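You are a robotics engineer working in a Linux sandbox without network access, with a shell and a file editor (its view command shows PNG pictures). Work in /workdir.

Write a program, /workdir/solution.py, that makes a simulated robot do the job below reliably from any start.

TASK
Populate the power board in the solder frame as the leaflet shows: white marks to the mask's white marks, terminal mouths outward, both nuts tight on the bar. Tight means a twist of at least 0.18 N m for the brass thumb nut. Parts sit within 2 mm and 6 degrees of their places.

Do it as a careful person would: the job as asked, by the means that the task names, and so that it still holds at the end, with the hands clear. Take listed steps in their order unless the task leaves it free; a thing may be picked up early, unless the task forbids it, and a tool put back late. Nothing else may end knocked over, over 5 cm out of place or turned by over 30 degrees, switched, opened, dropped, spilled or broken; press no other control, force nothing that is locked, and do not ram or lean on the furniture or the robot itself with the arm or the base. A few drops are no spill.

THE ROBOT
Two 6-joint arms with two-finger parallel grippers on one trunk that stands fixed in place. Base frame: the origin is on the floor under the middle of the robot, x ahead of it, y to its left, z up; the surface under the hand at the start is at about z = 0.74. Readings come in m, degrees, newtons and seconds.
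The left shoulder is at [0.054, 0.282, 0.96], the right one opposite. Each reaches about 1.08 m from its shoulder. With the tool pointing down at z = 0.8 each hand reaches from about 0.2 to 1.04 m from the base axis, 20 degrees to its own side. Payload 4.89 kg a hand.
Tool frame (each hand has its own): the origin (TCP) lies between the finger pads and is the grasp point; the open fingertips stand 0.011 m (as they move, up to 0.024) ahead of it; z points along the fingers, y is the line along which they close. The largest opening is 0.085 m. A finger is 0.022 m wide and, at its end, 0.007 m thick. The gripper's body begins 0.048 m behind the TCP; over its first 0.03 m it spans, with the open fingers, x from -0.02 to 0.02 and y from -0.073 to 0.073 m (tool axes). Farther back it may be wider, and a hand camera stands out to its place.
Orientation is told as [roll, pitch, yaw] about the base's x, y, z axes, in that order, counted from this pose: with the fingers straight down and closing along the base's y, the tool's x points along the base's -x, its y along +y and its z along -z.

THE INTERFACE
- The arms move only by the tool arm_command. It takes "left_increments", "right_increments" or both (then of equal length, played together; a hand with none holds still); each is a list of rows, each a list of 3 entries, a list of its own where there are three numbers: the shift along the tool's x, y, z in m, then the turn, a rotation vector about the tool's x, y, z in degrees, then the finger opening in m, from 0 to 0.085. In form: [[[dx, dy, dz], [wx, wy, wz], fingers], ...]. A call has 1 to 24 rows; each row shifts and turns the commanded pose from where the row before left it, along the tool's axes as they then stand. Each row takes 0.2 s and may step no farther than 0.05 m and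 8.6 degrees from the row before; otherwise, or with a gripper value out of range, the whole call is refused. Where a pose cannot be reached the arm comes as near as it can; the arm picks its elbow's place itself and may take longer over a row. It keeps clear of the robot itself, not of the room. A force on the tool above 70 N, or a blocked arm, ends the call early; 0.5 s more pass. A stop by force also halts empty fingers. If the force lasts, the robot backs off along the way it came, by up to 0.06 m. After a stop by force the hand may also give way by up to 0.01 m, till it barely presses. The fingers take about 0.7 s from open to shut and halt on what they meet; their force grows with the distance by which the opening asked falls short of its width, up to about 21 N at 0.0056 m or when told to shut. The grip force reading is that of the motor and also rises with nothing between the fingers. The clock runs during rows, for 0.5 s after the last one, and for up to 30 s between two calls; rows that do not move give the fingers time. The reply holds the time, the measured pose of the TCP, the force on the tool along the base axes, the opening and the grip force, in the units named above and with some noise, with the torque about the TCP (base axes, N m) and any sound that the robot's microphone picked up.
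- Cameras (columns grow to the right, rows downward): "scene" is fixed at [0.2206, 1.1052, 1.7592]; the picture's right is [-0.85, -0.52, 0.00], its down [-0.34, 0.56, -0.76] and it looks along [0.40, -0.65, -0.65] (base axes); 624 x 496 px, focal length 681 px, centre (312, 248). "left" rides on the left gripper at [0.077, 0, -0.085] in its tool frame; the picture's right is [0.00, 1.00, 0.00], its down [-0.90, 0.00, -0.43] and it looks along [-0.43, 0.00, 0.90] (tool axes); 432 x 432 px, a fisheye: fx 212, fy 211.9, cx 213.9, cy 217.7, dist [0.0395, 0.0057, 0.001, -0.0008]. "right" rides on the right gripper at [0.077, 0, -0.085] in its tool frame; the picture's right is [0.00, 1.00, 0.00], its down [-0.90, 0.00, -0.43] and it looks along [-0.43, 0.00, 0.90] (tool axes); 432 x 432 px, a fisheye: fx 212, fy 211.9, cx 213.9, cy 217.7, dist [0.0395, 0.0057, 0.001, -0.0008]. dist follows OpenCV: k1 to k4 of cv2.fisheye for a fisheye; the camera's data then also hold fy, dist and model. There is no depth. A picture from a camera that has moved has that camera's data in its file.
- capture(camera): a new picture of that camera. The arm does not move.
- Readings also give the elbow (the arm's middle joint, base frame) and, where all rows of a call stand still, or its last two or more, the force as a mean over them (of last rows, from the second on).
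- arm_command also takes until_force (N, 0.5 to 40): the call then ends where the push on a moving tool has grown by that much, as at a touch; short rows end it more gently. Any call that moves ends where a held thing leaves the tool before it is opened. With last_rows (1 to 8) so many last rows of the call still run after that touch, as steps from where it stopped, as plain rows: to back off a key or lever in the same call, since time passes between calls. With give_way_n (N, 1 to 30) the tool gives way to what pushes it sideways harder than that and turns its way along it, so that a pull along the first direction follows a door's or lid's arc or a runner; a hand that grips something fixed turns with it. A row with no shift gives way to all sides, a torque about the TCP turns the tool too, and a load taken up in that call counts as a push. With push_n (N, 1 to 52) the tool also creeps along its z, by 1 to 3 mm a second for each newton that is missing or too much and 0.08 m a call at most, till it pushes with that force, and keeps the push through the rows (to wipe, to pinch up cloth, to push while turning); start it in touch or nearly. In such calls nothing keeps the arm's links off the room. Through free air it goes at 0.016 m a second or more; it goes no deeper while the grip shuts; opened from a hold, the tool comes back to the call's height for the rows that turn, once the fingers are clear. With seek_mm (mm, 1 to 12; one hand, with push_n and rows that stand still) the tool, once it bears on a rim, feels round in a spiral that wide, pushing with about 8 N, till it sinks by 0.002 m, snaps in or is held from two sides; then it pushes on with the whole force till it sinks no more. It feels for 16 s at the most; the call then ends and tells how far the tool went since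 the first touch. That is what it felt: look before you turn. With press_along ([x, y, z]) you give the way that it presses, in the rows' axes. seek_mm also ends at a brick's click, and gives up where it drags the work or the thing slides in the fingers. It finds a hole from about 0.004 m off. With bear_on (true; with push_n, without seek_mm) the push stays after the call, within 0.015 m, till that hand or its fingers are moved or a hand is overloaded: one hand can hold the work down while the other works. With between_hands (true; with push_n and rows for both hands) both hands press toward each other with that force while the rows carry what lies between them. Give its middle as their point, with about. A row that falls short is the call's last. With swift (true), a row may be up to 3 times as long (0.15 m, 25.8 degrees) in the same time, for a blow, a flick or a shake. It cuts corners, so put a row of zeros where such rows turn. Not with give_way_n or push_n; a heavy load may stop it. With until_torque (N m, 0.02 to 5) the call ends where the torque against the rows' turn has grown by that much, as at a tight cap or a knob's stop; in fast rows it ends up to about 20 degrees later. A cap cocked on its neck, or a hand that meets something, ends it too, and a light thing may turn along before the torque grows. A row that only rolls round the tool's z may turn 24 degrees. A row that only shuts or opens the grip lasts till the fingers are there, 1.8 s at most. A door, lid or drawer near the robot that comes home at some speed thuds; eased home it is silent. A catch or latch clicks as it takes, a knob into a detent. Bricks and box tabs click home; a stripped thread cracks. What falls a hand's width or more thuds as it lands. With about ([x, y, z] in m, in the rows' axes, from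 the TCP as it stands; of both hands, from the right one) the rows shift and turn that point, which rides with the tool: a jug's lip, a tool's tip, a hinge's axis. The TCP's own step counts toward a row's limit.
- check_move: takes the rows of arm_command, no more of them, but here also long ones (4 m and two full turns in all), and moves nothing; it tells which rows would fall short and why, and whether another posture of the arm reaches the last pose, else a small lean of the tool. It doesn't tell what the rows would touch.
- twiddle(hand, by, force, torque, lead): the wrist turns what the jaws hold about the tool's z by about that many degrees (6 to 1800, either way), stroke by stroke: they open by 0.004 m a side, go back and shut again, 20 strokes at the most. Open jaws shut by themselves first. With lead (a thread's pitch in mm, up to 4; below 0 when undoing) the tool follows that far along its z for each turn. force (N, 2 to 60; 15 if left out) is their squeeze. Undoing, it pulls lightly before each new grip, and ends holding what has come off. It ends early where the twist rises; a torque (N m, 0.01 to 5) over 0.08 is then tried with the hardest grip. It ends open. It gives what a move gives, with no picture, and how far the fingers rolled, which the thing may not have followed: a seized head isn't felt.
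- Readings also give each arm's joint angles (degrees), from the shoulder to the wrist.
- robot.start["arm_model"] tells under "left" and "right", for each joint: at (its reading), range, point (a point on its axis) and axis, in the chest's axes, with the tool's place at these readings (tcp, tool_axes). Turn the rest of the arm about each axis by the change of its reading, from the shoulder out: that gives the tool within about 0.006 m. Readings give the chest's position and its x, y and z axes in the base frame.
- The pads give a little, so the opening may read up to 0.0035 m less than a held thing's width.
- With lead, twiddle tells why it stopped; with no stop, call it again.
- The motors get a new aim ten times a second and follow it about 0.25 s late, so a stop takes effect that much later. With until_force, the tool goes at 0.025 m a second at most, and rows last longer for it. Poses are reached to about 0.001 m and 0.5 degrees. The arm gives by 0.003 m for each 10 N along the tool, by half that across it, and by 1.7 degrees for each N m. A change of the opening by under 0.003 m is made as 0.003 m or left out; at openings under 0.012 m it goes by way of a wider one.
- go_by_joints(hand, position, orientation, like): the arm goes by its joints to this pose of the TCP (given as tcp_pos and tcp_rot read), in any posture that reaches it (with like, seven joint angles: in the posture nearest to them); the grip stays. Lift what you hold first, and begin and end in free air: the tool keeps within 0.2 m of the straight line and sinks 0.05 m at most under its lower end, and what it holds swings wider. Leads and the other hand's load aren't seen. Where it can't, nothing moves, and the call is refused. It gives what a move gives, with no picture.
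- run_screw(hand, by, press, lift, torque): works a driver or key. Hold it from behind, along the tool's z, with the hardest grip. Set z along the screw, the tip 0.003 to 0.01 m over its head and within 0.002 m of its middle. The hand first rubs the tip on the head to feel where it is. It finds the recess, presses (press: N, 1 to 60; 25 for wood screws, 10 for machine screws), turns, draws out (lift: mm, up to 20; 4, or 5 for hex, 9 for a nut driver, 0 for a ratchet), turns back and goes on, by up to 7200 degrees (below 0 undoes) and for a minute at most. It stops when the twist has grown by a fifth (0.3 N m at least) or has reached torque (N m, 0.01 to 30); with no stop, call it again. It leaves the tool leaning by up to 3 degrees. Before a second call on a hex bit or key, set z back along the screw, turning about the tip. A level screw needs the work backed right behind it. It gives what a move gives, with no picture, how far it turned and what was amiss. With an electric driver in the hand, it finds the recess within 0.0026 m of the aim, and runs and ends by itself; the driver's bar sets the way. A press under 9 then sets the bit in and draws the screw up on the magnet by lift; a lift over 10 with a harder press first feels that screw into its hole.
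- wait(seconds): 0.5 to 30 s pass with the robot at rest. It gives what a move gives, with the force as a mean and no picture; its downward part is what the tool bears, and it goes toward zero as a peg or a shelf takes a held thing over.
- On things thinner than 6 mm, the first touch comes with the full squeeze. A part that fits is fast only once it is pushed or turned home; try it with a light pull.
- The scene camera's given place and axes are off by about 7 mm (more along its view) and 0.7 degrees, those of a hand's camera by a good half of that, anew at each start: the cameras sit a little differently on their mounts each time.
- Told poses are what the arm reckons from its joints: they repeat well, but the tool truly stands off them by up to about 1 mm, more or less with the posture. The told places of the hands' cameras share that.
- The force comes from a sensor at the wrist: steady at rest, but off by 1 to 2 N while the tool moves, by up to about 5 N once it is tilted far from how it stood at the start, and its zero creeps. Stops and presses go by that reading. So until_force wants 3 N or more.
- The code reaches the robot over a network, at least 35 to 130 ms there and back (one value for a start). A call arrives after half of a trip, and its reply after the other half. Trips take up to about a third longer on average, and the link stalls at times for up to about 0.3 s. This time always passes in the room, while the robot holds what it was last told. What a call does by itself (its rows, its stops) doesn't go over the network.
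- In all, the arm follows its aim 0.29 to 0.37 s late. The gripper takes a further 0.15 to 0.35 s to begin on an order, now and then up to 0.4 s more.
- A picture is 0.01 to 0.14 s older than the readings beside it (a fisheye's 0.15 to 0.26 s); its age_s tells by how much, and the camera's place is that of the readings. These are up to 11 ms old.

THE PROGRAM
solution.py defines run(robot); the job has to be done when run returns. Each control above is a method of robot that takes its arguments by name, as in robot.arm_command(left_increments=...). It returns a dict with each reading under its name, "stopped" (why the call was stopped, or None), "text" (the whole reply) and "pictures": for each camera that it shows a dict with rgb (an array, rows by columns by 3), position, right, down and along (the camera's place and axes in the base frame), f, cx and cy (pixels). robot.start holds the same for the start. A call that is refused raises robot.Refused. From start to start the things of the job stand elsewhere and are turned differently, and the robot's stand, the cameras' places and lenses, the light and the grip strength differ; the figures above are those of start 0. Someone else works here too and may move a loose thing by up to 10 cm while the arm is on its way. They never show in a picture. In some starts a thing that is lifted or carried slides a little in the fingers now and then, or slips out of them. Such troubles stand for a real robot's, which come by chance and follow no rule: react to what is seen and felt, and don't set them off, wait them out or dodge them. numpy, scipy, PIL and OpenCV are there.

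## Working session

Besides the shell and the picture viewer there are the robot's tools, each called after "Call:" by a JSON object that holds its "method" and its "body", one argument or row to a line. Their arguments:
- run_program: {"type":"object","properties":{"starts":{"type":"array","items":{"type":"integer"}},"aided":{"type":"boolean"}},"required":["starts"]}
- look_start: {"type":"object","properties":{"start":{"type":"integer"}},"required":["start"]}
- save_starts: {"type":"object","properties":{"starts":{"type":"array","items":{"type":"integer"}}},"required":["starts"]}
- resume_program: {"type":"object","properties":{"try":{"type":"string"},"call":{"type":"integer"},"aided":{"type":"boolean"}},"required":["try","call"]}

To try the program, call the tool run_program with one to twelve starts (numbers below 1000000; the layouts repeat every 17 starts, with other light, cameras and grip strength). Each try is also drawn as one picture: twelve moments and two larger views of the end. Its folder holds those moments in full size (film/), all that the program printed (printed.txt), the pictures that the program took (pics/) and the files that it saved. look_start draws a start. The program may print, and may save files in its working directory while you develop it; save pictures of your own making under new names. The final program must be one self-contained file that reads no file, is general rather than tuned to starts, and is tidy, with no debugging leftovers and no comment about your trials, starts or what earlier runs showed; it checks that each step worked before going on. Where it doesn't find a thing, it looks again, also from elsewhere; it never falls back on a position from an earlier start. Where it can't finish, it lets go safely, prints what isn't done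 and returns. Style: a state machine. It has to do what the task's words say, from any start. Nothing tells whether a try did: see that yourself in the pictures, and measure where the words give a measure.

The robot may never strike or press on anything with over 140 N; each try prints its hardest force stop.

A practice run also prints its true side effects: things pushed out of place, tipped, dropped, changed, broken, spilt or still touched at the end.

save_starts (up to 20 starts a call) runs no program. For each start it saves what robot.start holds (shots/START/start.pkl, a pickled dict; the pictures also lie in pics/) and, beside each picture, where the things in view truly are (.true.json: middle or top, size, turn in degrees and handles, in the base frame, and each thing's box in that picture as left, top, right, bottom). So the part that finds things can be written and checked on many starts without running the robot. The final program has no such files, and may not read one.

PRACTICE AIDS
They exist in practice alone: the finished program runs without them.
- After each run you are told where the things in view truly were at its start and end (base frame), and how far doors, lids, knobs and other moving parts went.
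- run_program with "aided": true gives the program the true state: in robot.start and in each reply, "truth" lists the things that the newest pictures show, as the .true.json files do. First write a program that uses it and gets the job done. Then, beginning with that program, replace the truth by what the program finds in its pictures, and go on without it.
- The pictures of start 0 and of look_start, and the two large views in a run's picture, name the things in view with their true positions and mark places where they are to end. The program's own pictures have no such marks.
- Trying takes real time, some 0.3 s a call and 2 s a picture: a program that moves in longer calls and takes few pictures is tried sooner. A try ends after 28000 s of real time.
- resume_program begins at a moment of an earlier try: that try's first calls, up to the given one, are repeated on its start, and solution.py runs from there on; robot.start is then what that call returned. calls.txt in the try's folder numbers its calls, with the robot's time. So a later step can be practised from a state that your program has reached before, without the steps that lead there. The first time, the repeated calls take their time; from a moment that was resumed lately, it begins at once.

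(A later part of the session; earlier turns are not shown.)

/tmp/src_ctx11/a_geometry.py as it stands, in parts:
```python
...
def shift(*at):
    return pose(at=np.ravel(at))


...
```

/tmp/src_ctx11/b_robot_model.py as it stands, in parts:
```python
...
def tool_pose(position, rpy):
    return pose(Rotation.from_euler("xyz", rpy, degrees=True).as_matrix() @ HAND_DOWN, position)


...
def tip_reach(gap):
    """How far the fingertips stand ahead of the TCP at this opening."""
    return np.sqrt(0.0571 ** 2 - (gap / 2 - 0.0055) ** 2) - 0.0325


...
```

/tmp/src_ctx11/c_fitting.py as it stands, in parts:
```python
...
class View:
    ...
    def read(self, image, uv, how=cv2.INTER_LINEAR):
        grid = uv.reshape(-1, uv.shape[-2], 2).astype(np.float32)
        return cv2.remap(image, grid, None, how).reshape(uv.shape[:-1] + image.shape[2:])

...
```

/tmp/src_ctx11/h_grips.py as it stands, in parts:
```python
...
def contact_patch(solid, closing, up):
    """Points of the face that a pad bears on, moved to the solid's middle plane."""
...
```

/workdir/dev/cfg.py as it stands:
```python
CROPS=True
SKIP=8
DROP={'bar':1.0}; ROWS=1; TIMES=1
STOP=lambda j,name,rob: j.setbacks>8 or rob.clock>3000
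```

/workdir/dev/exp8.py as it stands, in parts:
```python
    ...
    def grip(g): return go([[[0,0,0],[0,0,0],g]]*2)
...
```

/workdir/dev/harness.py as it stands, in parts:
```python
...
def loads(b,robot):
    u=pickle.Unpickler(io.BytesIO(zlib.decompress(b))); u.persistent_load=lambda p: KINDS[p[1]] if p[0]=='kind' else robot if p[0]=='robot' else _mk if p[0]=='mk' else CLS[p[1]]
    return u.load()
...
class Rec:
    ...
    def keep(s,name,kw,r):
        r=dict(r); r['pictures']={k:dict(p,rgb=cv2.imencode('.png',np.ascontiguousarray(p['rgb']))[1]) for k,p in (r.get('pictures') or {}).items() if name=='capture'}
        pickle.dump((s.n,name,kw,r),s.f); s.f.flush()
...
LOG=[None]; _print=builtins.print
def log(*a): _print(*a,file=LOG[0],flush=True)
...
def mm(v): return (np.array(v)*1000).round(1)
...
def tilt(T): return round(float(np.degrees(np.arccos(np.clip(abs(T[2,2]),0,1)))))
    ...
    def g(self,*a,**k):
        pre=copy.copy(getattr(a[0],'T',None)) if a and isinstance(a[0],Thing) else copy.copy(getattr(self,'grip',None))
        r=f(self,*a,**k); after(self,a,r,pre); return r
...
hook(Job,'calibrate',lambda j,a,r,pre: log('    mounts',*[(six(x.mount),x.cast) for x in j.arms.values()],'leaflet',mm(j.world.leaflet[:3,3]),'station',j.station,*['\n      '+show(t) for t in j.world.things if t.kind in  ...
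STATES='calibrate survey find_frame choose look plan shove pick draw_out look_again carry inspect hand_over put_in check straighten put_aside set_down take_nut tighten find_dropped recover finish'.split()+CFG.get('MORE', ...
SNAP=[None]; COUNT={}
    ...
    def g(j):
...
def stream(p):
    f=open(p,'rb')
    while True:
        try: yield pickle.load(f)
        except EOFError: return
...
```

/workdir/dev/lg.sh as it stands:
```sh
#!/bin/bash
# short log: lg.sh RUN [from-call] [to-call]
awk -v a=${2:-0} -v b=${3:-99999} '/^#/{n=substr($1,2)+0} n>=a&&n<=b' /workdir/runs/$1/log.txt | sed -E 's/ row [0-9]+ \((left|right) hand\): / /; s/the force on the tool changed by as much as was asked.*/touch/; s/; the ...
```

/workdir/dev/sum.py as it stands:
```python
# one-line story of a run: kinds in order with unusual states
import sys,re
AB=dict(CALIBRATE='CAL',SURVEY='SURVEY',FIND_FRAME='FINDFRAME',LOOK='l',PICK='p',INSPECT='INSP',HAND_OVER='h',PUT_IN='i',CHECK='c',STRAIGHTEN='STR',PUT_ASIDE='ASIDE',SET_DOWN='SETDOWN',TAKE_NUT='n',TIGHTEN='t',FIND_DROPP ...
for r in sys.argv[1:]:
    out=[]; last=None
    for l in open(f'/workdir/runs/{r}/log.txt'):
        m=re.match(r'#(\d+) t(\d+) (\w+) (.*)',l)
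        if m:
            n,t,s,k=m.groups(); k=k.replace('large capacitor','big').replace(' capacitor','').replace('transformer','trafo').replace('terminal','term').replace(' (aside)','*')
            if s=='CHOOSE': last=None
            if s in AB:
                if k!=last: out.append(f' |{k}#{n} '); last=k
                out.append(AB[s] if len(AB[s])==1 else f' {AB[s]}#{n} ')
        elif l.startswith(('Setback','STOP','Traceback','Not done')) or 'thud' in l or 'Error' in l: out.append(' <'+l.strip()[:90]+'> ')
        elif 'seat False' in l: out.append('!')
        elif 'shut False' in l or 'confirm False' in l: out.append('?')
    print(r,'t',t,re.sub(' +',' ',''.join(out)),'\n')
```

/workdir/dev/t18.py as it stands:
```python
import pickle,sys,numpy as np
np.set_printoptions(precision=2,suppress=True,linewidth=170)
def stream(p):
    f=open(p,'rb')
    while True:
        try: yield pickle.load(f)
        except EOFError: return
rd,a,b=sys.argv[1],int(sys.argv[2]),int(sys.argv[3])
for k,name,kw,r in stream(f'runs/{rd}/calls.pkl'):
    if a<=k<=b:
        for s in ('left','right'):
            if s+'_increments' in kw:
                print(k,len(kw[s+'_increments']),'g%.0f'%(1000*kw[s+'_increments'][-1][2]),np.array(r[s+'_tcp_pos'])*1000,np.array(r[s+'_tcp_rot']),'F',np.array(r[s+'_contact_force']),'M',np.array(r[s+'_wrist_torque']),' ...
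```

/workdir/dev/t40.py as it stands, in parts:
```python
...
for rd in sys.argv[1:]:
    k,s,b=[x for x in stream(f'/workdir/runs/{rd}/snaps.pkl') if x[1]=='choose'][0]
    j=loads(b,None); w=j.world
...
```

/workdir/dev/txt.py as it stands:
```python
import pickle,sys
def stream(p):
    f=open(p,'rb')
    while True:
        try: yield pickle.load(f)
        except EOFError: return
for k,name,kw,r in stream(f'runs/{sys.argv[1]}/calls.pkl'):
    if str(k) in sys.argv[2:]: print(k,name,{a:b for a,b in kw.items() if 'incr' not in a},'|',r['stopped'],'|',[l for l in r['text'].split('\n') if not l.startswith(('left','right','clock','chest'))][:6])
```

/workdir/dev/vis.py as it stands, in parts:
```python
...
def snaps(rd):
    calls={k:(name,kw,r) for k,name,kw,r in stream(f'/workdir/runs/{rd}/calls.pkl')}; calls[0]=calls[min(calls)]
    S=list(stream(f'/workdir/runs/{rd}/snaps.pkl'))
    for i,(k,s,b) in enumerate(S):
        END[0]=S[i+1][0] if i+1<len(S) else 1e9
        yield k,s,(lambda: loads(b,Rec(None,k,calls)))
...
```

Call:
{"method": "run_program", "body": {
  "starts": [51,55,58,62,53,56],
  "aided": true
}}

```text
start 51: the program ran to its end; ended at 1301 s after 536 calls; force stops 0; side effects: pb film capacitor on the floor; picture: runs/041_start51/film.png
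truly, at the start (base frame, m): solder frame middle [0.895, 0.1, 0.769], turned -90.0 degrees; blue transformer middle [0.774, 0.28, 0.756], turned 3.0 degrees; large black capacitor middle [1.028, 0.22, 0.753], turned -20.0 degrees; large black capacitor middle [0.854, -0.14, 0.755], turned 88.0 degrees; upright copper choke middle [0.686, -0.014, 0.757], turned 98.0 degrees; red film capacitor middle [0.688, -0.09, 0.746], turned 99.0 degrees; red film capacitor middle [0.689, 0.496, 0.746], turned -1.0 degrees; purple capacitor middle [1.006, 0.13, 0.749], turned -106.0 degrees; purple capacitor middle [0.713, 0.142, 0.749], turned 148.0 degrees; black relay middle [0.78, 0.521, 0.753], turned 84.0 degrees; black relay middle [0.673, -0.204, 0.753], turned -149.0 degrees; grey terminal block middle [0.693, 0.169, 0.747], turned 85.0 degrees; grey terminal block middle [0.716, -0.344, 0.747], turned 84.0 degrees; bare power board middle [0.962, 0.515, 0.757], turned -155.0 degrees; brown placement mask middle [0.94, -0.222, 0.757], turned -91.0 degrees; blue hold-down bar middle [0.752, 0.111, 0.747], turned -91.0 degrees
truly, at the end (base frame, m): solder frame middle [0.895, 0.1, 0.769], turned -90.0 degrees; blue transformer middle [0.774, 0.28, 0.756], turned 3.0 degrees; large black capacitor middle [0.938, 0.142, 0.766], turned -1.0 degrees; large black capacitor middle [0.938, 0.179, 0.766], turned 3.0 degrees; upright copper choke middle [0.939, 0.056, 0.763], turned 90.0 degrees; red film capacitor middle [-0.029, 0.773, 0.006], turned 1.0 degrees; red film capacitor middle [0.939, 0.019, 0.759], turned -90.0 degrees; purple capacitor middle [1.006, 0.13, 0.749], turned -106.0 degrees; purple capacitor middle [0.713, 0.142, 0.749], turned 148.0 degrees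; black relay middle [0.78, 0.521, 0.753], turned 84.0 degrees; black relay middle [0.673, -0.204, 0.753], turned -149.0 degrees; grey terminal block middle [0.693, 0.169, 0.747], turned 85.0 degrees; grey terminal block middle [0.716, -0.344, 0.747], turned 84.0 degrees; bare power board middle [0.895, 0.099, 0.765], turned -90.0 degrees; brown placement mask middle [0.895, 0.099, 0.77], turned -90.0 degrees; blue hold-down bar middle [0.752, 0.111, 0.747], turned -91.0 degrees
left ['film capacitor', 'transformer', 'purple capacitor', 'purple capacitor', 'terminal', 'terminal', 'relay', 'relay', 'bar', 'nut', 'nut'] setbacks 1 {'put_aside': 1, 'look_again': 1, 'hand_over': 4, 'survey': 8, 'find_dropped': 1} real 2139 cpu 845

start 55: the program ran to its end; ended at 2581 s after 1058 calls; force stops 0; side effects: none; picture: runs/041_start55/film.png
truly, at the start (base frame, m): solder frame middle [0.895, 0.15, 0.769], turned -90.0 degrees; blue transformer middle [1.045, 0.265, 0.756], turned 60.0 degrees; large black capacitor middle [1.021, 0.341, 0.752], turned 162.0 degrees; large black capacitor middle [0.678, -0.159, 0.753], turned 24.0 degrees; upright copper choke middle [0.854, -0.178, 0.757], turned -78.0 degrees; red film capacitor middle [0.857, -0.064, 0.746], turned -127.0 degrees; red film capacitor middle [0.654, 0.375, 0.746], turned -160.0 degrees; purple capacitor middle [1.03, -0.005, 0.749], turned -6.0 degrees; purple capacitor middle [0.678, 0.097, 0.749], turned -52.0 degrees; black relay middle [0.698, 0.287, 0.753], turned 91.0 degrees; black relay middle [0.797, -0.224, 0.76], turned 158.0 degrees; grey terminal block middle [0.662, 0.441, 0.747], turned 17.0 degrees; grey terminal block middle [0.659, -0.071, 0.747],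 turned -41.0 degrees; bare power board middle [0.969, 0.483, 0.757], turned -74.0 degrees; brown placement mask middle [0.994, -0.165, 0.757], turned -118.0 degrees; blue hold-down bar middle [0.767, 0.177, 0.747], turned -90.0 degrees
truly, at the end (base frame, m): solder frame middle [0.894, 0.149, 0.769], turned -90.0 degrees; blue transformer middle [0.895, 0.22, 0.762], turned -90.0 degrees; large black capacitor middle [0.937, 0.192, 0.766], turned 2.0 degrees; large black capacitor middle [0.938, 0.229, 0.766], turned -1.0 degrees; upright copper choke middle [0.937, 0.106, 0.763], turned -90.0 degrees; red film capacitor middle [0.936, 0.069, 0.759], turned -90.0 degrees; red film capacitor middle [0.894, 0.18, 0.759], turned 0.0 degrees; purple capacitor middle [0.893, 0.074, 0.762], turned 2.0 degrees; purple capacitor middle [0.894, 0.112, 0.762], turned 88.0 degrees; black relay middle [0.85, 0.124, 0.759], turned -90.0 degrees; black relay middle [0.85, 0.176, 0.759], turned -90.0 degrees; grey terminal block middle [0.85, 0.225, 0.759], turned -90.0 degrees; grey terminal block middle [0.85, 0.075, 0.759], turned -90.0 degrees; bare power board middle [0.894, 0.149, 0.765], turned -90.0 degrees; brown placement mask middle [0.894, 0.15, 0.77], turned -90.0 degrees; blue hold-down bar middle [0.85, 0.15, 0.78], turned -90.0 degrees
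left ['bar', 'nut', 'nut'] setbacks 2 {'inspect': 4, 'put_aside': 4, 'look_again': 10, 'hand_over': 9, 'straighten': 6, 'find_dropped': 2} real 3262 cpu 671

start 58: the program ran to its end; ended at 2049 s after 963 calls; force stops 0; side effects: none; picture: runs/041_start58/film.png
truly, at the start (base frame, m): solder frame middle [0.872, 0.061, 0.769], turned -86.0 degrees; blue transformer middle [0.608, 0.38, 0.756], turned 166.0 degrees; large black capacitor middle [0.632, 0.254, 0.752], turned 17.0 degrees; large black capacitor middle [0.639, -0.089, 0.753], turned 13.0 degrees; upright copper choke middle [0.627, -0.237, 0.748], turned 130.0 degrees; red film capacitor middle [0.598, -0.282, 0.746], turned 136.0 degrees; red film capacitor middle [0.649, 0.215, 0.746], turned 24.0 degrees; purple capacitor middle [0.684, -0.273, 0.763], turned -120.0 degrees; purple capacitor middle [0.731, 0.514, 0.749], turned -43.0 degrees; black relay middle [0.633, 0.175, 0.753], turned 28.0 degrees; black relay middle [0.674, 0.024, 0.753], turned -137.0 degrees; grey terminal block middle [0.941, 0.274, 0.747], turned -178.0 degrees; grey terminal block middle [0.709, -0.404, 0.747], turned 36.0 degrees; bare power board middle [0.925, 0.434, 0.757], turned 128.0 degrees; brown placement mask middle [0.929, -0.362, 0.757], turned -164.0 degrees; blue hold-down bar middle [0.738, 0.084, 0.747], turned -97.0 degrees
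truly, at the end (base frame, m): solder frame middle [0.871, 0.06, 0.769], turned -86.0 degrees; blue transformer middle [0.866, 0.13, 0.762], turned -86.0 degrees; large black capacitor middle [0.911, 0.106, 0.766], turned 4.0 degrees; large black capacitor middle [0.908, 0.143, 0.766], turned 5.0 degrees; upright copper choke middle [0.917, 0.021, 0.763], turned -86.0 degrees; red film capacitor middle [0.869, 0.091, 0.759], turned 4.0 degrees; red film capacitor middle [0.919, -0.016, 0.759], turned -86.0 degrees; purple capacitor middle [0.876, -0.015, 0.762], turned 7.0 degrees; purple capacitor middle [0.873, 0.023, 0.762], turned 98.0 degrees; black relay middle [0.824, 0.083, 0.759], turned -86.0 degrees; black relay middle [0.828, 0.031, 0.759], turned -86.0 degrees; grey terminal block middle [0.832, -0.018, 0.759], turned -86.0 degrees; grey terminal block middle [0.821, 0.132, 0.759], turned -86.0 degrees; bare power board middle [0.87, 0.06, 0.765], turned -86.0 degrees; brown placement mask middle [0.87, 0.06, 0.77], turned -86.0 degrees; blue hold-down bar middle [0.826, 0.058, 0.78], turned -86.0 degrees
left [] setbacks 1 {'hand_over': 13, 'inspect': 4, 'straighten': 2, 'set_down': 1, 'put_aside': 1, 'look_again': 2, 'find_dropped': 1} real 2941 cpu 451

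start 62: the program ran to its end; ended at 3034 s after 1293 calls; force stops 0; side effects: none; picture: runs/041_start62/film.png
truly, at the start (base frame, m): solder frame middle [0.895, 0.186, 0.769], turned 87.0 degrees; blue transformer middle [0.771, 0.534, 0.763], turned 83.0 degrees; large black capacitor middle [0.633, 0.43, 0.752], turned 87.0 degrees; large black capacitor middle [0.65, 0.029, 0.753], turned 23.0 degrees; upright copper choke middle [0.666, -0.253, 0.753], turned 54.0 degrees; red film capacitor middle [0.614, -0.201, 0.746], turned -52.0 degrees; red film capacitor middle [0.768, 0.157, 0.746], turned 163.0 degrees; purple capacitor middle [0.729, -0.278, 0.749], turned -50.0 degrees; purple capacitor middle [0.654, 0.59, 0.749], turned -55.0 degrees; black relay middle [0.626, 0.512, 0.753], turned 13.0 degrees; black relay middle [0.863, -0.027, 0.753], turned 108.0 degrees; grey terminal block middle [0.622, 0.348, 0.747], turned -11.0 degrees; grey terminal block middle [0.754, 0.035, 0.747], turned -136.0 degrees; bare power board middle [0.941, 0.547, 0.757], turned 8.0 degrees; brown placement mask middle [0.93, -0.272, 0.757], turned -123.0 degrees; blue hold-down bar middle [0.71, 0.15, 0.747], turned -90.0 degrees
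truly, at the end (base frame, m): solder frame middle [0.895, 0.186, 0.769], turned 86.0 degrees; blue transformer middle [0.89, 0.116, 0.762], turned 87.0 degrees; large black capacitor middle [0.857, 0.096, 0.77], turned -139.0 degrees; large black capacitor middle [0.853, 0.144, 0.767], turned -161.0 degrees; upright copper choke middle [0.854, 0.231, 0.763], turned 87.0 degrees; red film capacitor middle [0.856, 0.269, 0.759], turned 87.0 degrees; red film capacitor middle [0.893, 0.156, 0.759], turned -3.0 degrees; purple capacitor middle [0.897, 0.224, 0.762], turned -91.0 degrees; purple capacitor middle [0.899, 0.262, 0.762], turned 174.0 degrees; black relay middle [0.936, 0.158, 0.759], turned 86.0 degrees; black relay middle [0.939, 0.209, 0.759], turned 86.0 degrees; grey terminal block middle [0.933, 0.108, 0.759], turned 86.0 degrees; bare power board middle [0.894, 0.186, 0.765], turned 86.0 degrees; brown placement mask middle [0.894, 0.186, 0.77], turned 86.0 degrees; blue hold-down bar middle [0.939, 0.183, 0.78], turned 87.0 degrees; brass thumb nut middle [0.931, 0.055, 0.797], turned 40.0 degrees
left ['nut', 'nut'] setbacks 5 {'put_aside': 7, 'look_again': 7, 'hand_over': 10, 'inspect': 13, 'straighten': 2, 'find_dropped': 4, 'set_down': 4, 'survey': 3} real 4405 cpu 1063

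start 53: the program ran to its end; ended at 2584 s after 1075 calls; force stops 0; side effects: pb terminal on the floor; picture: runs/041_start53/film.png
truly, at the start (base frame, m): solder frame middle [0.87, 0.119, 0.769], turned -100.0 degrees; blue transformer middle [0.648, 0.249, 0.756], turned 162.0 degrees; large black capacitor middle [0.614, 0.321, 0.753], turned 115.0 degrees; large black capacitor middle [0.609, -0.155, 0.753], turned 120.0 degrees; upright copper choke middle [0.64, 0.07, 0.757], turned 54.0 degrees; red film capacitor middle [0.746, -0.053, 0.746], turned 78.0 degrees; red film capacitor middle [0.705, 0.053, 0.746], turned 106.0 degrees; purple capacitor middle [0.763, -0.302, 0.749], turned -119.0 degrees; purple capacitor middle [0.724, 0.259, 0.749], turned -63.0 degrees; black relay middle [0.78, 0.506, 0.753], turned 90.0 degrees; black relay middle [0.702, -0.383, 0.753], turned 170.0 degrees; grey terminal block middle [0.68, 0.518, 0.747], turned -23.0 degrees; grey terminal block middle [0.802, -0.209, 0.747], turned -80.0 degrees; bare power board middle [0.9, 0.469, 0.757], turned 93.0 degrees; brown placement mask middle [0.975, -0.286, 0.757], turned 117.0 degrees; blue hold-down bar middle [0.739, 0.117, 0.747], turned -91.0 degrees
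truly, at the end (base frame, m): solder frame middle [0.87, 0.119, 0.769], turned -100.0 degrees; blue transformer middle [0.882, 0.189, 0.762], turned -100.0 degrees; large black capacitor middle [0.926, 0.191, 0.766], turned -12.0 degrees; large black capacitor middle [0.919, 0.154, 0.766], turned -10.0 degrees; upright copper choke middle [0.904, 0.07, 0.763], turned -100.0 degrees; red film capacitor middle [0.898, 0.033, 0.759], turned 81.0 degrees; red film capacitor middle [0.875, 0.149, 0.759], turned 170.0 degrees; purple capacitor middle [0.857, 0.045, 0.762], turned -9.0 degrees; purple capacitor middle [0.863, 0.083, 0.762], turned 81.0 degrees; black relay middle [0.831, 0.153, 0.759], turned -100.0 degrees; black relay middle [0.822, 0.102, 0.759], turned -100.0 degrees; grey terminal block middle [0.604, 0.192, 0.007], turned -152.0 degrees; grey terminal block middle [0.84, 0.201, 0.759], turned -100.0 degrees; bare power board middle [0.87, 0.12, 0.765], turned -100.0 degrees; brown placement mask middle [0.87, 0.12, 0.77], turned -100.0 degrees; blue hold-down bar middle [0.826, 0.127, 0.78], turned 80.0 degrees
left [] setbacks 2 {'hand_over': 9, 'straighten': 3, 'set_down': 1, 'put_aside': 3, 'look_again': 5, 'inspect': 1, 'find_dropped': 2, 'survey': 4} real 3609 cpu 842

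start 56: the program ran to its end; ended at 1871 s after 826 calls; force stops 0; side effects: none; picture: runs/041_start56/film.png
truly, at the start (base frame, m): solder frame middle [0.9, 0.058, 0.769], turned -97.0 degrees; blue transformer middle [0.829, 0.531, 0.756], turned 4.0 degrees; large black capacitor middle [0.731, 0.075, 0.753], turned -96.0 degrees; large black capacitor middle [0.684, -0.078, 0.753], turned -115.0 degrees; upright copper choke middle [1.034, -0.009, 0.757], turned 136.0 degrees; red film capacitor middle [0.736, -0.42, 0.746], turned -145.0 degrees; red film capacitor middle [0.678, 0.264, 0.746], turned 128.0 degrees; purple capacitor middle [0.673, -0.109, 0.749], turned 103.0 degrees; purple capacitor middle [0.66, 0.371, 0.749], turned 140.0 degrees; black relay middle [0.796, 0.471, 0.753], turned -25.0 degrees; black relay middle [0.678, -0.281, 0.753], turned 107.0 degrees; grey terminal block middle [0.711, 0.456, 0.752], turned -83.0 degrees; grey terminal block middle [0.804, -0.369, 0.747], turned 129.0 degrees; bare power board middle [0.93, 0.389, 0.757], turned -89.0 degrees; brown placement mask middle [0.944, -0.259, 0.757], turned -88.0 degrees; blue hold-down bar middle [0.769, 0.099, 0.747], turned -88.0 degrees
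truly, at the end (base frame, m): solder frame middle [0.899, 0.058, 0.769], turned -97.0 degrees; blue transformer middle [0.908, 0.127, 0.762], turned -97.0 degrees; large black capacitor middle [0.952, 0.132, 0.766], turned -6.0 degrees; large black capacitor middle [0.947, 0.095, 0.766], turned -7.0 degrees; upright copper choke middle [0.937, 0.01, 0.763], turned -97.0 degrees; red film capacitor middle [0.932, -0.027, 0.759], turned -97.0 degrees; red film capacitor middle [0.903, 0.087, 0.759], turned 173.0 degrees; purple capacitor middle [0.89, -0.018, 0.762], turned -7.0 degrees; purple capacitor middle [0.895, 0.02, 0.762], turned 85.0 degrees; black relay middle [0.858, 0.089, 0.759], turned -97.0 degrees; black relay middle [0.853, 0.037, 0.759], turned -97.0 degrees; grey terminal block middle [0.865, 0.138, 0.759], turned -97.0 degrees; grey terminal block middle [0.847, -0.012, 0.759], turned -97.0 degrees; bare power board middle [0.899, 0.058, 0.765], turned -97.0 degrees; brown placement mask middle [0.899, 0.058, 0.77], turned -97.0 degrees; blue hold-down bar middle [0.855, 0.063, 0.78], turned -97.0 degrees
left [] setbacks 1 {'put_aside': 2, 'look_again': 2, 'straighten': 3, 'hand_over': 7, 'find_dropped': 1} real 2568 cpu 375
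```

```bash
cd /workdir; for s in 51 55 58 62 53 56; do python3 dev/sum.py 041_start$s; done
```

```text
041_start51 t 1267  |board#0 CAL#0 |board#51 lpic |mask#72 lpic |choke#94 lpic |big#119 lp ASIDE#135 lphic |relay#184 l |relay#192 l |relay#200 SURVEY#200 |big#232 lphic |film#276 lphic |film#319 lph <#335 right {} F[-0.7, 0.2, 1.1] row 6 (right hand): the held thing left the tool; the comm> <Setback in state hand_over: the film capacitor slipped out> DROPPED#335 <#336 right {} F[-0.2, 0.7, 0.3] ['heard: thud']> SURVEY#342 |film#375 SURVEY#375 |film#407 SURVEY#407 |film#439 SURVEY#439 |film#471 SURVEY#471 |film#503 SURVEY#503 |film#535 SURVEY#535 FINISH#535 <Not done: step 5, the film capacitor.> <Not done: step 5, the transformer.> <Not done: step 6, the purple capacitor.> <Not done: step 6, the purple capacitor.> <Not done: step 7, the terminal.> <Not done: step 7, the terminal.> <Not done: step 7, the relay.> <Not done: step 7, the relay.> <Not done: step 8, the bar.> <Not done: step 9, the nut.> <Not done: step 9, the nut.>  

041_start55 t 2581  |board#0 CAL#0 |board#51 lpic |mask#72 l |mask#79 lpic |big#100 l |relay#108 l |relay#117 l |choke#126 lpi INSP#144 i INSP#155 ic |big#173 lp ASIDE#194 lphic STR#250 c STR#262 c |big#274 lphic STR#338 c |film#350 lphic |film#393 lphic |trafo#439 lp ASIDE#454 lpic |purple#485 lphic STR#533 c STR#545 c |purple#557 lp ASIDE#578 lphic STR#639 c |term#651 lphic |term#702 lphic |relay#743 lp INSP#773 ASIDE#781 lpic |relay#812 lpic |bar#838 lpi <Setback in state put_in: the bar slipped out> DROPPED#854 |bar#861 lpiclp?lpiclp <Setback in state lift: the bar slipped out> DROPPED#945 |bar#952 lphi INSP#982 iclpiclpic <STOP SKIPPED bar> <STOP stuck>  

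041_start58 t 2045  |board#0 CAL#0 |board#51 lpic |mask#71 lpic |choke#93 lph? INSP#119 h? INSP#138 hic |big#168 lphic STR#221 c |big#233 lphic STR#278 c |film#290 lphic |film#335 lphic |trafo#378 lpic |purple#400 lphic |purple#442 lp INSP#484 hi INSP#508 ihic |term#545 lphic |term#589 lph SETDOWN#612 ASIDE#612 lphic |relay#659 lpic |relay#683 lpic |bar#705 lpi <Setback in state put_in: the bar slipped out> DROPPED#720 |bar#727 llpic |nut#759 lpintttc |nut#861 lpintttc |nut#962 FINISH#962  

041_start62 t 2926  |board#0 CAL#0 |board#51 lpic |mask#71 lp ASIDE#85 lpic |choke#112 lphi INSP#144 ic |big#167 lphic |big#220 lphic STR#278 c |film#293 lph <Setback in state hand_over: the film capacitor slipped out> DROPPED#310 lphic |film#361 lphic |trafo#407 lpi! INSP#429 i! INSP#444 SETDOWN#452 ASIDE#452 <Setback in state put_aside: the spot is not free> RECOVER#458 SETDOWN#459 ASIDE#459 lpi! INSP#488 i! INSP#503 i! INSP#518 i! SETDOWN#533 ASIDE#533 lpi! INSP#562 i! INSP#577 i! INSP#592 i! SETDOWN#607 ASIDE#607 lpi! INSP#635 i! INSP#650 i! INSP#665 ic |purple#683 lphic STR#732 c |purple#744 lp ASIDE#769 lphic |term#819 lp ASIDE#845 lphic |term#896 l |term#904 SURVEY#904 |term#936 l |term#944 l |term#952 l |term#960 SURVEY#960 |term#992 l |term#1000 l |term#1008 SURVEY#1008 <STOP SKIPPED terminal> |relay#1040 lpic |relay#1063 lpic |bar#1086 lp <Setback in state lift: the bar slipped out> DROPPED#1098 |bar#1105 lpi <Setback in state put_in: the bar slipped out> DROPPED#1120 |bar#1127 lp <Setback in state lift: the bar slipped out> DROPPED#1139 |bar#1146 lphi INSP#1177 ic |nut#1185 lpintt <STOP stop rule>  

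041_start53 t 2580  |board#0 CAL#0 |board#51 l |board#57 lpic |mask#80 lpic |choke#101 lpic |big#126 lphic STR#171 c |big#183 lph SETDOWN#213 ASIDE#213 lphic |film#263 lp ASIDE#278 lphic |film#322 lphic |trafo#365 lpi INSP#383 ic |purple#398 lp ASIDE#414 lphic STR#468 c |purple#480 lphic STR#523 c |term#535 lph <#551 left {} F[-1.0, -1.2, 1.0] row 13 (left hand): the held thing left the tool; the comm> <Setback in state hand_over: the terminal slipped out> DROPPED#551 <#552 left {} F[0.1, -0.6, 0.7] ['heard: thud']> l |term#566 lphic |term#609 SURVEY#609 |term#641 l |term#651 SURVEY#651 |term#684 l |term#692 SURVEY#692 |term#724 l |term#732 l |term#740 l |term#748 SURVEY#748 <STOP SKIPPED terminal> |relay#781 lpic |relay#805 lpic |bar#828 lpi <Setback in state put_in: the bar slipped out> DROPPED#845 |bar#852 llpic |nut#885 lpintttc |nut#986 lpinttc |nut#1074 FINISH#1074  

041_start56 t 1867  |board#0 CAL#0 |board#52 lpic |mask#72 lpic |choke#94 lp ASIDE#110 lpic |big#139 lpic STR#169 c |big#181 lphic STR#223 c |film#235 lp ASIDE#251 lphic |film#302 lphic |trafo#349 lpic |purple#371 lphic |purple#414 lphic STR#456 c |term#468 lphic |term#513 lphic |relay#557 lpic |relay#585 lpic |bar#609 lpi <Setback in state put_in: the bar slipped out> DROPPED#626 |bar#633 lpic |nut#654 lpinttc |nut#742 lpinttc |nut#825 FINISH#825  
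```

```bash
cd /workdir && sh dev/lg.sh 041_start51 319 343 | cut -c1-200 | grep -v 'identify\|fit_l'; python3 dev/t18.py 041_start51 328 337; sh dev/lg.sh 041_start53 535 566 | cut -c1-200 | grep -v 'fit_l' | head -30; python3 dev/t18.py 041_start53 544 553; sh dev/lg.sh 041_start62 293 320 | cut -c1-200 | grep -v 'fit_l' | head -20;  python3 dev/t18.py 041_start62 304 312; grep -h mounts runs/041_start{51,53,62}/log.txt | sed 's/.*leaflet/leaflet/'
```

```text
#319 t733 LOOK film
 plan right tilt 2 w [27.] merit [1.23] spot None
#327 t748 PICK film
 confirm True [0.2 -0.1 -0.2]
 feel short -0.4
 shut True gap 27.2 width 27.0 F [0.5 -0.2 0.3]
 fit_grip right 1 share 1.00 move [-0.1 0. -0.1] [0. -0.1 -0.] gap 27.2
#334 t763 HAND_OVER film
 #335 right {} F[-0.7, 0.2, 1.1] the held thing left the tool
Setback in state hand_over: the film slipped out
#335 t766 FIND_DROPPED film
 #336 right {} F[-0.2, 0.7, 0.3] ['heard: thud']
 TRUE now red film [-29. 773. 6.] 1.0 90
 TRUE now red film [939. 19. 759.] -90.0 0
#342 t782 SURVEY film
328 20 g39 [680.4 -92.1 805.6] [1.3 2.1 9. ] F [-0.1 -0.6  0.4] M [ 0.07 -0.02 -0.01] 39.2 
330 1 g39 [680.6 -92.2 794.4] [1.3 2.1 9. ] F [ 0.4 -0.3  0.2] M [ 0.04  0.07 -0.01] 39.2 
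331 11 g39 [679.3 -91.6 765.7] [1.3 2.1 9.5] F [ 0.5 -0.2  0.2] M [0.01 0.09 0.  ] 39.2 
332 2 g0 [679.2 -91.6 765.7] [1.3 2.1 9.5] F [ 0.5 -0.2  0.3] M [0.03 0.08 0.  ] 27.2 
333 7 g0 [678.8 -91.8 839.8] [1.3 2.1 9.5] F [ 0.5 -0.2 -0.2] M [ 0.01  0.08 -0.01] 27.2 
335 15 g0 [699.4 -63.5 841.8] [ 15.8 -10.6  39.9] F [-0.7  0.2  1.1] M [-0.07 -0.1  -0.05] 0.0 S
336 5 g0 [699.6 -63.5 866.9] [ 15.8 -10.6  39.9] F [-0.2  0.7  0.3] M [-0.09 -0.02 -0.04] 0.0 
337 16 g85 [735.7 -72.4 857.8] [  0.3 -20.  140. ] F [-0.4  0.6  0.6] M [-0.11 -0.06  0.  ] 85.2 
#535 t1194 LOOK terminal
 identify grey [680. 516.] terminal@[679. 516. 748.] z[-0.39 -0.92 -0.] x[0.92 -0.39 -0.] m1.76 s0.5
 plan left tilt 0 w [24.] merit [1.44] spot None
#543 t1211 PICK terminal
 confirm True [-0.1 0.1 -0.1]
 feel short 0.6
 shut True gap 24.0 width 24.0 F [-0.1 -2.3 1.4]
 fit_grip left 1 share 1.00 move [-0.1 -0. -0.] [0. -0. -0.] gap 24.0
#550 t1228 HAND_OVER terminal
 #551 left {} F[-1.0, -1.2, 1.0] the held thing left the tool
Setback in state hand_over: the terminal slipped out
#551 t1232 FIND_DROPPED terminal
 #552 left {} F[0.1, -0.6, 0.7] ['heard: thud']
 TRUE now grey terminal block [604. 192. 7.] -152.0 90
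 TRUE now grey terminal block [802. -209. 747.] -80.0 90
#558 t1245 LOOK terminal
#566 t1286 LOOK terminal
 identify grey [804. -208.] terminal@[804. -208. 748.] z[0.98 0.18 -0.] x[0.18 -0.98 0.] m1.72 s1.9
544 20 g36 [682.3 523.3 806.2] [ 0.2 -0.2 67. ] F [-0.3 -1.4  0.9] M [ 0.19 -0.05  0.01] 36.0 
546 1 g36 [682.4 523.2 793.8] [ 0.2 -0.2 67.9] F [-0.7 -1.8  0.7] M [ 0.26 -0.09  0.02] 36.0 
547 11 g36 [682.  523.7 766.9] [ 0.2 -0.2 67.9] F [-0.2 -2.2  1.4] M [ 0.32 -0.03  0.01] 36.0 
548 2 g0 [682.  523.7 766.9] [ 0.2 -0.2 67.9] F [-0.1 -2.3  1.4] M [ 0.33 -0.02  0.01] 24.0 
549 7 g0 [681.6 523.5 838.7] [ 0.2 -0.2 67.9] F [-0.3 -1.6  0.9] M [ 0.23 -0.05  0.  ] 24.0 
551 18 g0 [730.2  76.6 847.8] [-23.6  12.   25.4] F [-1.  -1.2  1. ] M [ 0.17 -0.15  0.01] 0.0 S
552 5 g0 [730.1  77.2 873. ] [-23.8  12.1  25.4] F [ 0.1 -0.6  0.7] M [ 0.12  0.01 -0.06] 0.0 
553 12 g85 [716.6  29.3 858.7] [  0.  -19.9  80. ] F [-0.1 -1.7  0.4] M [0.23 0.01 0.05] 85.2 
#293 t660 LOOK film
 identify red [614. -202.] film@[613. -203. 746.] z[-0.78 -0.63 -0.] x[-0.63 0.78 0.] m1.65 s1.3
 plan right tilt 4 w [27.] merit [1.32] spot None
#302 t681 PICK film
 confirm True [-1.1 0.1 -0.1]
 feel short -0.3
 shut True gap 27.1 width 27.0 F [0.1 0.3 -0.1]
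 fit_grip right 1 share 0.80 move [-0.5 -0.2 -0.9] [0.4 2.8 -0.5] gap 27.1
#309 t692 HAND_OVER film
 #310 right {} F[0.1, -1.2, 0.1] the held thing left the tool
Setback in state hand_over: the film slipped out
#310 t695 FIND_DROPPED film
 identify red [744. -68.] film@[744. -68. 757.] z[-0.93 0.36 0.] x[0.36 0.93 0.] m1.65 s1.7
 TRUE now red film [746. -69. 757.] 69.0 90
 TRUE now red film [768. 157. 746.] 163.0 90
#317 t710 LOOK film
 identify red [744. -68.] film@[744. -68. 757.] z[-0.93 0.36 -0.] x[0.36 0.93 -0.] m1.47 s1.8
305 1 g39 [ 615.1 -204.9  797.4] [ 3.7 -2.6 39.4] F [0.5 0.2 0.4] M [-0.04  0.06  0.02] 38.9 
306 11 g39 [ 614.7 -202.   768.6] [ 3.7 -2.6 39.4] F [ 0.4  0.4 -0.3] M [-0.05  0.06  0.02] 38.9 
307 2 g0 [ 614.7 -202.   768.7] [ 3.7 -2.6 39.4] F [ 0.1  0.3 -0.1] M [-0.03  0.02  0.01] 27.1 
308 7 g0 [ 614.4 -202.1  842.7] [ 3.7 -2.6 39.4] F [ 0.7  0.1 -0.3] M [-0.04  0.09 -0.02] 27.1 
310 21 g0 [687.8 -97.4 843.6] [ 22.7  15.1 -33.7] F [ 0.1 -1.2  0.1] M [ 0.16 -0.02 -0.01] 0.0 S
311 5 g0 [687.5 -96.9 868.6] [ 22.8  15.  -33.6] F [ 0.1 -0.4  0.3] M [ 0.04 -0.01 -0.02] 0.0 
312 13 g85 [691.9 -50.  858.2] [  0.  -19.9 -99.8] F [ 0.4  0.3 -0.7] M [-0.1   0.05 -0.01] 85.2 
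leaflet [1057.   21.  740.] station [0.73 0.   0.74] 
leaflet [1037.  145.  740.] station [ 0.738 -0.082  0.74 ] 
leaflet [1037.  145.  740.] station [ 0.742 -0.004  0.74 ] 
```

```bash
cd /workdir && cat > /tmp/t11.py <<'EOF'
exec(open('/workdir/dev/harness.py').read()); LOG[0]=io.StringIO()
import glob,re
for lp in sorted(glob.glob('/workdir/runs/0*/log.txt')):
    L=open(lp).read().split('\n'); rd=lp.split('/')[-2]
    for i,l in enumerate(L):
        if 'slipped out' in l and 'Setback' in l and 'INJECTED' not in L[i-1]:
            m=re.match(r'#(\d+)',L[i+1]); 
            if not m: _print(rd,l); continue
            n=int(m.group(1)); calls={k:(name,kw,r) for k,name,kw,r in stream(f'/workdir/runs/{rd}/calls.pkl') if n-12<k<n+9}
            name,kw,r=calls[n]; side=[k[:-11] for k in kw if k.endswith('_increments')][0]
            T=tool_pose(r[side+'_tcp_pos'],r[side+'_tcp_rot'])
            grips=[(k,c[2][side+'_finger_gap'],c[2][side+'_grip_force'],c[2]['clock']) for k,c in calls.items() if k<=n and side+'_finger_gap' in c[2]]
            t0=[g for g in grips if g[2]>10]
            tr=[]
            for x in L[i+1:i+80]:
                if 'TRUE now' in x: tr.append(x[13:])
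                if re.match(r'#\d+ t\d+ (LOOK|CHOOSE|SURVEY)',x): break
            _print(rd,l[17:],'#',n,mm(T[:3,3]).round(),'z',T[:3,2].round(2),'y',T[:3,1].round(2),'gap',r[side+'_finger_gap'],'F',t0 and t0[-1][1:3],'held %.1fs'%(r['clock']-t0[0][3]) if t0 else '',(r['stopped'] or '')[11:17],'\n       ',tr)
EOF
python3 /tmp/t11.py; python3 dev/txt.py 041_start51 335 336 | cut -c1-600
```

```text
021_start0 find_frame: the bar slipped out # 769 [798. 163. 882.] z [-0.03  0.28 -0.96] y [0.97 0.24 0.04] gap 0.0 F (0.0, 17.6) held 14.9s row 3  
        []
021_start4 put_aside: the large capacitor slipped out # 142 [933. 235. 844.] z [ 0.2  -0.16 -0.97] y [-0.77  0.59 -0.26] gap 0.0 F (0.0, 16.3) held 3.9s row 4  
        []
023_start4 put_in: the board slipped out # 65 [936. 148. 845.] z [ 0.17 -0.   -0.99] y [0. 1. 0.] gap 0.023 F (0.0338, 20.9) held 5.5s row 12 
        []
035_start18 put_in: the bar slipped out # 922 [799. 166. 811.] z [-0.01 -0.   -1.  ] y [ 1.    0.09 -0.01] gap 0.0 F (0.0, 20.1) held 11.4s row 10 
        ['bare power board [842. 170. 765.] -85.0 0', 'blue hold-down bar [799. 166. 780.] -85.0 0']
035_start19 lift: the mask slipped out # 86 [ 971. -277.  854.] z [ 0.16 -0.3  -0.94] y [0.89 0.46 0.  ] gap 0.0 F (0.0, 23.0) held 1.9s row 7  
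        ['brown placement mask [ 975. -288.  757.] 117.0 0']
035_start23 lift: the transformer slipped out # 551 [754. 590. 858.] z [ 0.02 -0.   -1.  ] y [-0.6  -0.8  -0.01] gap 0.0224 F (0.0328, 32.7) held 1.6s row 7  
        ['blue transformer [755. 590. 756.] -127.0 0']
035_start25 put_in: the nut slipped out # 1294 [674. 254. 839.] z [-0. -0. -1.] y [-0.2   0.98 -0.  ] gap 0.0 F (0.0, 29.1) held 4.2s row 5  
        []
038_start42 lift: the bar slipped out # 64 [703.  50. 844.] z [-0.01 -0.   -1.  ] y [-0.99  0.15  0.01] gap 0.0 F (0.0, 20.4) held 1.5s row 5  
        ['blue hold-down bar [703.  51. 747.] -98.0 0']
038_start43 lift: the bar slipped out # 85 [723. 120. 835.] z [-0.01  0.01 -1.  ] y [ 1.   -0.   -0.01] gap 0.0 F (0.0, 32.8) held 1.4s row 5  
        ['blue hold-down bar [723. 121. 747.] -90.0 0']
041_start51 hand_over: the film capacitor slipped out # 335 [699. -64. 842.] z [-0.04  0.32 -0.95] y [-0.66  0.71  0.27] gap 0.0 F (0.0, 23.1) held 4.4s row 6  
        ['red film capacitor [-29. 773.   6.] 1.0 90', 'red film capacitor [939.  19. 759.] -90.0 0']
041_start53 hand_over: the terminal slipped out # 551 [730.  77. 848.] z [-0.   -0.44 -0.9 ] y [-0.47  0.79 -0.39] gap 0.0 F (0.0, 24.8) held 6.2s row 13 
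        ['grey terminal block [604. 192.   7.] -152.0 90', 'grey terminal block [ 802. -209.  747.] -80.0 90']
041_start55 lift: the bar slipped out # 945 [851. 149. 847.] z [-0.05  0.01 -1.  ] y [ 1.   -0.01 -0.05] gap 0.0 F (0.0, 19.2) held 1.5s row 5  
        ['blue hold-down bar [816. 151. 766.] -93.0 180']
041_start62 hand_over: the film capacitor slipped out # 310 [688. -97. 844.] z [ 0.01  0.45 -0.89] y [0.6  0.71 0.37] gap 0.0 F (0.0, 17.3) held 5.4s row 12 
        ['red film capacitor [746. -69. 757.] 69.0 90', 'red film capacitor [768. 157. 746.] 163.0 90']
041_start62 lift: the bar slipped out # 1098 [711. 149. 846.] z [-0.    0.01 -1.  ] y [ 1.  0. -0.] gap 0.0 F (0.0, 15.1) held 1.5s row 6  
        ['blue hold-down bar [712. 157. 747.] -94.0 0']
041_start62 lift: the bar slipped out # 1139 [719. 156. 846.] z [-0.15  0.02 -0.99] y [ 0.98 -0.12 -0.15] gap 0.0 F (0.0, 17.1) held 1.6s row 6  
        ['blue hold-down bar [681. 159. 747.] -95.0 180']
335 arm_command {} | stopped in row 6 (right hand): the held thing left the tool; the commanded pose is now the measured one | ['heard: thud', 'stopped in row 6 (right hand): the held thing left the tool; the commanded pose is now the measured one']
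336 arm_command {} | None | ['heard: thud']
```

```bash
cd /workdir && cat > /tmp/t12.py <<'EOF'
import glob,re,numpy as np
from collections import Counter
lifts=Counter(); 
for lp in sorted(glob.glob('/workdir/runs/0[2-4]*/log.txt')):
    rd=lp.split('/')[-2]; st=''; out=[]
    for l in open(lp):
        m=re.match(r'#(\d+) t(\d+) (\w+) (.*)',l)
        if m: st=m.group(1)+' '+m.group(3)+' '+m.group(4)[:9]; kind=m.group(4)[:5]
        if 'shut True' in l: lifts[kind]+=1
        m=re.match(r'\s+fit_grip (\w+) (\d) share (\S+) move \[(.*?)\] \[(.*?)\]',l)
        if m:
            mv=np.array(m.group(4).split(),float); ro=np.array(m.group(5).split(),float)
            if (np.linalg.norm(mv)>2.5 and float(m.group(3))>0.6 and abs(ro).max()<60): out.append('%s %s%s'%(st,mv.round().astype(int),ro.round().astype(int)))
    if out: print(rd,'; '.join(out))
print(lifts)
EOF
python3 /tmp/t12.py | cut -c1-420
```

```text
020_start4 64 PUT_IN board [2 0 2][-1 -4  0]
021_start1 458 HAND_OVER terminal [-2  0  2][0 2 0]
021_start6 326 PICK film capa [-2  0  3][0 2 0]; 333 HAND_OVER film capa [ 1  0 -2][0 8 0]; 694 HAND_OVER relay [ 2  0 -2][ 0 -3  0]
023_start11 57 PICK board [0 0 3][-1  0  0]; 409 PICK transform [3 0 1][0 3 0]; 424 INSPECT transform [3 0 2][ 0 -9  0]; 809 PUT_IN relay [0 0 4][ 0 -2  0]
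023_start7 84 PICK board [ 0 -2  2][ 0 -1 -1]; 191 PUT_IN choke [-1  0  3][ 0 -4  0]; 193 INSPECT choke [ 2  0 -4][0 3 0]; 201 PUT_IN choke [-2  0  3][ 0 -3  0]; 473 HAND_OVER purple ca [1 0 2][0 1 0]; 510 PUT_ASIDE purple ca [ 2  0 -4][0 3 0]
034_start12 108 PICK choke [-2  0  2][ 0 -6  0]
034_start13 105 PICK choke [-1  0  3][ 0 -4  0]
034_start16 121 INSPECT choke [ 0  0 -2][-1  0  0]
034_start9 328 PUT_IN film capa [ 2  0 -2][0 0 0]; 363 HAND_OVER film capa [-2  0  3][0 3 0]
035_start19 565 PICK purple ca [ 2  0 -3][0 0 0]
035_start22 102 PICK choke [-2  0  2][0 2 0]; 109 PUT_ASIDE choke [1 0 2][ 0 -7  0]; 200 PUT_IN large cap [2 0 2][ 0 -2 -1]
035_start23 243 HAND_OVER large cap [ 2  0 -2][-4 -2 -1]; 913 PUT_ASIDE relay [-2  0  2][0 4 0]
035_start25 679 INSPECT transform [0 0 2][0 1 1]
035_start27 621 PICK purple ca [ 2  0 -2][ 0 -2  0]
036_start28 86 PUT_IN board [0 1 4][-1  1  0]
037_start36 105 PICK bar [2 1 2][ 0  6 -1]
038_start41 122 PUT_IN bar [-2  0 -2][0 1 0]
041_start51 127 PICK large cap [ 3  0 -3][ 0 -1  0]
041_start53 381 PUT_IN transform [0 0 3][0 2 0]; 406 PICK purple ca [ 2  0 -2][ 0 -2  0]
041_start55 135 PICK choke [-3  0  3][ 0 -7  0]; 142 PUT_IN choke [2 0 2][0 0 0]; 153 PUT_IN choke [-1  0  3][0 0 0]; 155 INSPECT choke [ 2  0 -3][ 0 -1  0]; 366 HAND_OVER film capa [1 0 3][1 1 0]; 571 PICK purple ca [-3  0  3][ 0 -2  0]; 980 PUT_IN bar [ 0  0 -4][0 0 0]
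041_start62 85 PUT_ASIDE mask [0 0 7][ 0  0 -1]; 142 PUT_IN choke [-1  0  3][0 0 0]; 144 INSPECT choke [ 1  0 -3][0 0 0]; 533 PUT_ASIDE transform [0 0 3][ 0 -3  0]; 1174 PUT_IN bar [ 1  0 -3][ 0 -1  0]
Counter({'large': 161, 'purpl': 144, 'film ': 136, 'termi': 95, 'bar': 68, 'nut': 63, 'relay': 62, 'mask': 52, 'board': 50, 'choke': 47, 'trans': 40})
```

```bash
cd /workdir && cat > /tmp/t13.py <<'EOF'
exec(open('/workdir/dev/harness.py').read()); LOG[0]=io.StringIO()
import glob,re
for lp in sorted(glob.glob('/workdir/runs/0[34][18]*/log.txt')):
    rd=lp.split('/')[-2]
    if rd[:3] not in('038','041'): continue
    S=[(k,s,b) for k,s,b in stream(f'/workdir/runs/{rd}/snaps.pkl')]
    calls={k:(name,kw,{q:v for q,v in r.items() if q!='pictures'}) for k,name,kw,r in stream(f'/workdir/runs/{rd}/calls.pkl')}
    for i,(k,s,b) in enumerate(S[:-1]):
        if s!='pick': continue
        j=loads(b,None)
        if j.thing.kind is not BAR: continue
        g=j.grip.tools[0]; w=j.grip.widths[0]; tip=put(g,[0,0,tip_reach(w)]); side=j.arm.side
        sh=[n for n in range(k,k+8) if calls[n][0]=='arm_command' and side+'_increments' in calls[n][1] and calls[n][1][side+'_increments'][-1][2]==0]
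        tr=[x for n in range(k,k+4) for x in calls[n][2].get('truth') or [] if 'down bar' in x['name']]
        if sh: r=calls[sh[0]][2]; T=tool_pose(r[side+'_tcp_pos'],r[side+'_tcp_rot']); 
        _print(rd,k,side,'tip in bar',mm(tip),'w',mm(w),'tilt',tilt(j.thing.T@g),'bar z',mm(j.thing.at[2]),j.thing.T[2,2].round(1),sh and ('tip z',mm(put(T,[0,0,tip_reach(w)])[2]),r[side+'_finger_gap'],r[side+'_grip_force']),'->',S[i+1][1])
EOF
python3 /tmp/t13.py
```

```text
038_start36 57 left tip in bar [-0. -0.  0.] w 16.0 tilt 0 bar z 749.3 1.0 ('tip z', np.float64(749.5), 0.016, 34.7) -> carry
038_start38 57 left tip in bar [-0. -0.  0.] w 16.0 tilt 0 bar z 748.7 1.0 ('tip z', np.float64(749.0), 0.016, 37.9) -> carry
038_start40 57 left tip in bar [-0. -0.  0.] w 16.0 tilt 0 bar z 749.7 1.0 ('tip z', np.float64(750.2), 0.016, 43.6) -> carry
038_start40 79 left tip in bar [-0. -0.  0.] w 16.0 tilt 0 bar z 746.2 1.0 [] -> look_again
038_start40 87 left tip in bar [-0. -0.  0.] w 16.0 tilt 0 bar z 746.2 1.0 [] -> look_again
038_start40 96 left tip in bar [-0. -0.  0.] w 16.0 tilt 0 bar z 745.8 1.0 [] -> look_again
038_start40 105 left tip in bar [-0. -0.  0.] w 16.0 tilt 0 bar z 746.2 1.0 [] -> look_again
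038_start40 114 left tip in bar [-0. -0.  0.] w 16.0 tilt 0 bar z 745.9 1.0 [] -> look_again
038_start40 123 left tip in bar [-0. -0.  0.] w 16.0 tilt 0 bar z 745.9 1.0 [] -> look_again
038_start40 132 left tip in bar [-0. -0.  0.] w 16.0 tilt 0 bar z 746.0 1.0 [] -> look_again
038_start40 141 left tip in bar [-0. -0.  0.] w 16.0 tilt 0 bar z 746.2 1.0 [] -> look_againTraceback (most recent call last):
  File "/tmp/t13.py", line 13, in <module>
    sh=[n for n in range(k,k+8) if calls[n][0]=='arm_command' and side+'_increments' in calls[n][1] and calls[n][1][side+'_increments'][-1][2]==0]
                                   ~~~~~^^^
KeyError: 154
```

```bash
cd /workdir && cat > /tmp/t14.py <<'EOF'
exec(open('/workdir/dev/harness.py').read()); LOG[0]=io.StringIO()
import glob,re
rows=[]
for lp in sorted(glob.glob('/workdir/runs/0[2-4]*/log.txt')):
    rd=lp.split('/')[-2]
    if rd[:3] not in('021','023','034','035','041','038'): continue
    txt=open(lp).read().split('\n')
    nat=[int(re.match(r'#(\d+)',txt[i+1]).group(1)) for i,l in enumerate(txt) if 'slipped out' in l and 'Setback' in l and 'INJECTED' not in txt[i-1]]
    try: S=[(k,s,b) for k,s,b in stream(f'/workdir/runs/{rd}/snaps.pkl')]
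    except Exception as e: continue
    for i,(k,s,b) in enumerate(S[:-1]):
        if s!='pick' or S[i+1][1]=='look_again': continue
        try: j=loads(b,None)
        except Exception as e: continue
        kind=j.thing.kind; g=j.grip.tools[0]; w=j.grip.widths[0]
        if kind is BAR and rd<'038': g=shift(0,0,-.005)@g
        y=g[:3,1]; closing,solid=max(kind.faces+kind.ends,key=lambda f:abs(f[0]@y))
        up=Y if closing[2] else Z
        try: patch=contact_patch(solid,closing,up)
        except Exception: continue
        d=float((tip_reach(w)-put(inv(g),patch)[:,2])[abs(put(inv(g),patch)[:,0])<.011].max())
        nxt=[q for q,st,_ in S[i+1:] if st in('check','look','choose','take_nut')]
        slip=any(k<n<=(nxt[0] if nxt else 1e9) for n in nat)
        rows.append((kind.name,d*1000,slip,rd,k))
from collections import defaultdict
D=defaultdict(list)
for r in rows: D[r[0]].append(r)
for k,v in D.items():
    d=np.array([r[1] for r in v]); _print(k,len(v),np.percentile(d,[0,10,25,50,75,90,100]).round(),'slips at',[(round(r[1],1),r[3],r[4]) for r in v if r[2]])
d=np.array([r[1] for r in rows]); s=np.array([r[2] for r in rows])
for a,b in((0,6),(6,8.5),(8.5,11),(11,14),(14,18),(18,40)): m=(d>=a)&(d<b); _print(a,b,m.sum(),s[m].sum())
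EOF
python3 /tmp/t14.py
```

```text
board 35 [ 9.  9. 17. 24. 24. 25. 25.] slips at [(24.5, '023_start4', 57)]
large capacitor 73 [ 4.  7.  9.  9. 12. 14. 20.] slips at [(7.0, '021_start4', 133)]
mask 36 [15. 15. 16. 18. 20. 24. 25.] slips at [(15.5, '035_start19', 80)]
choke 37 [10. 10. 10. 15. 15. 15. 16.] slips at []
film capacitor 76 [ 6.  7. 10. 10. 10. 10. 11.] slips at [(9.5, '041_start51', 327), (7.0, '041_start62', 302)]
transformer 36 [10. 10. 10. 13. 16. 24. 25.] slips at [(9.5, '035_start23', 544)]
purple capacitor 69 [ 4.  7.  9.  9.  9. 13. 16.] slips at []
terminal 52 [ 5.  9. 12. 12. 12. 12. 22.] slips at [(12.5, '041_start53', 543)]
relay 52 [ 7.  9. 10. 10. 10. 12. 24.] slips at []
bar 52 [5. 5. 5. 5. 5. 7. 8.] slips at [(5.7, '021_start0', 754), (4.5, '035_start18', 909), (4.5, '038_start42', 58), (4.5, '038_start43', 79), (4.5, '041_start55', 939), (4.5, '041_start62', 1092), (4.5, '041_start62', 1133)]
nut 47 [ 7.  7. 12. 12. 12. 12. 13.] slips at [(12.5, '035_start25', 1285)]
0 6 60 7
6 8.5 48 2
8.5 11 224 2
11 14 114 2
14 18 67 1
18 40 52 1
```

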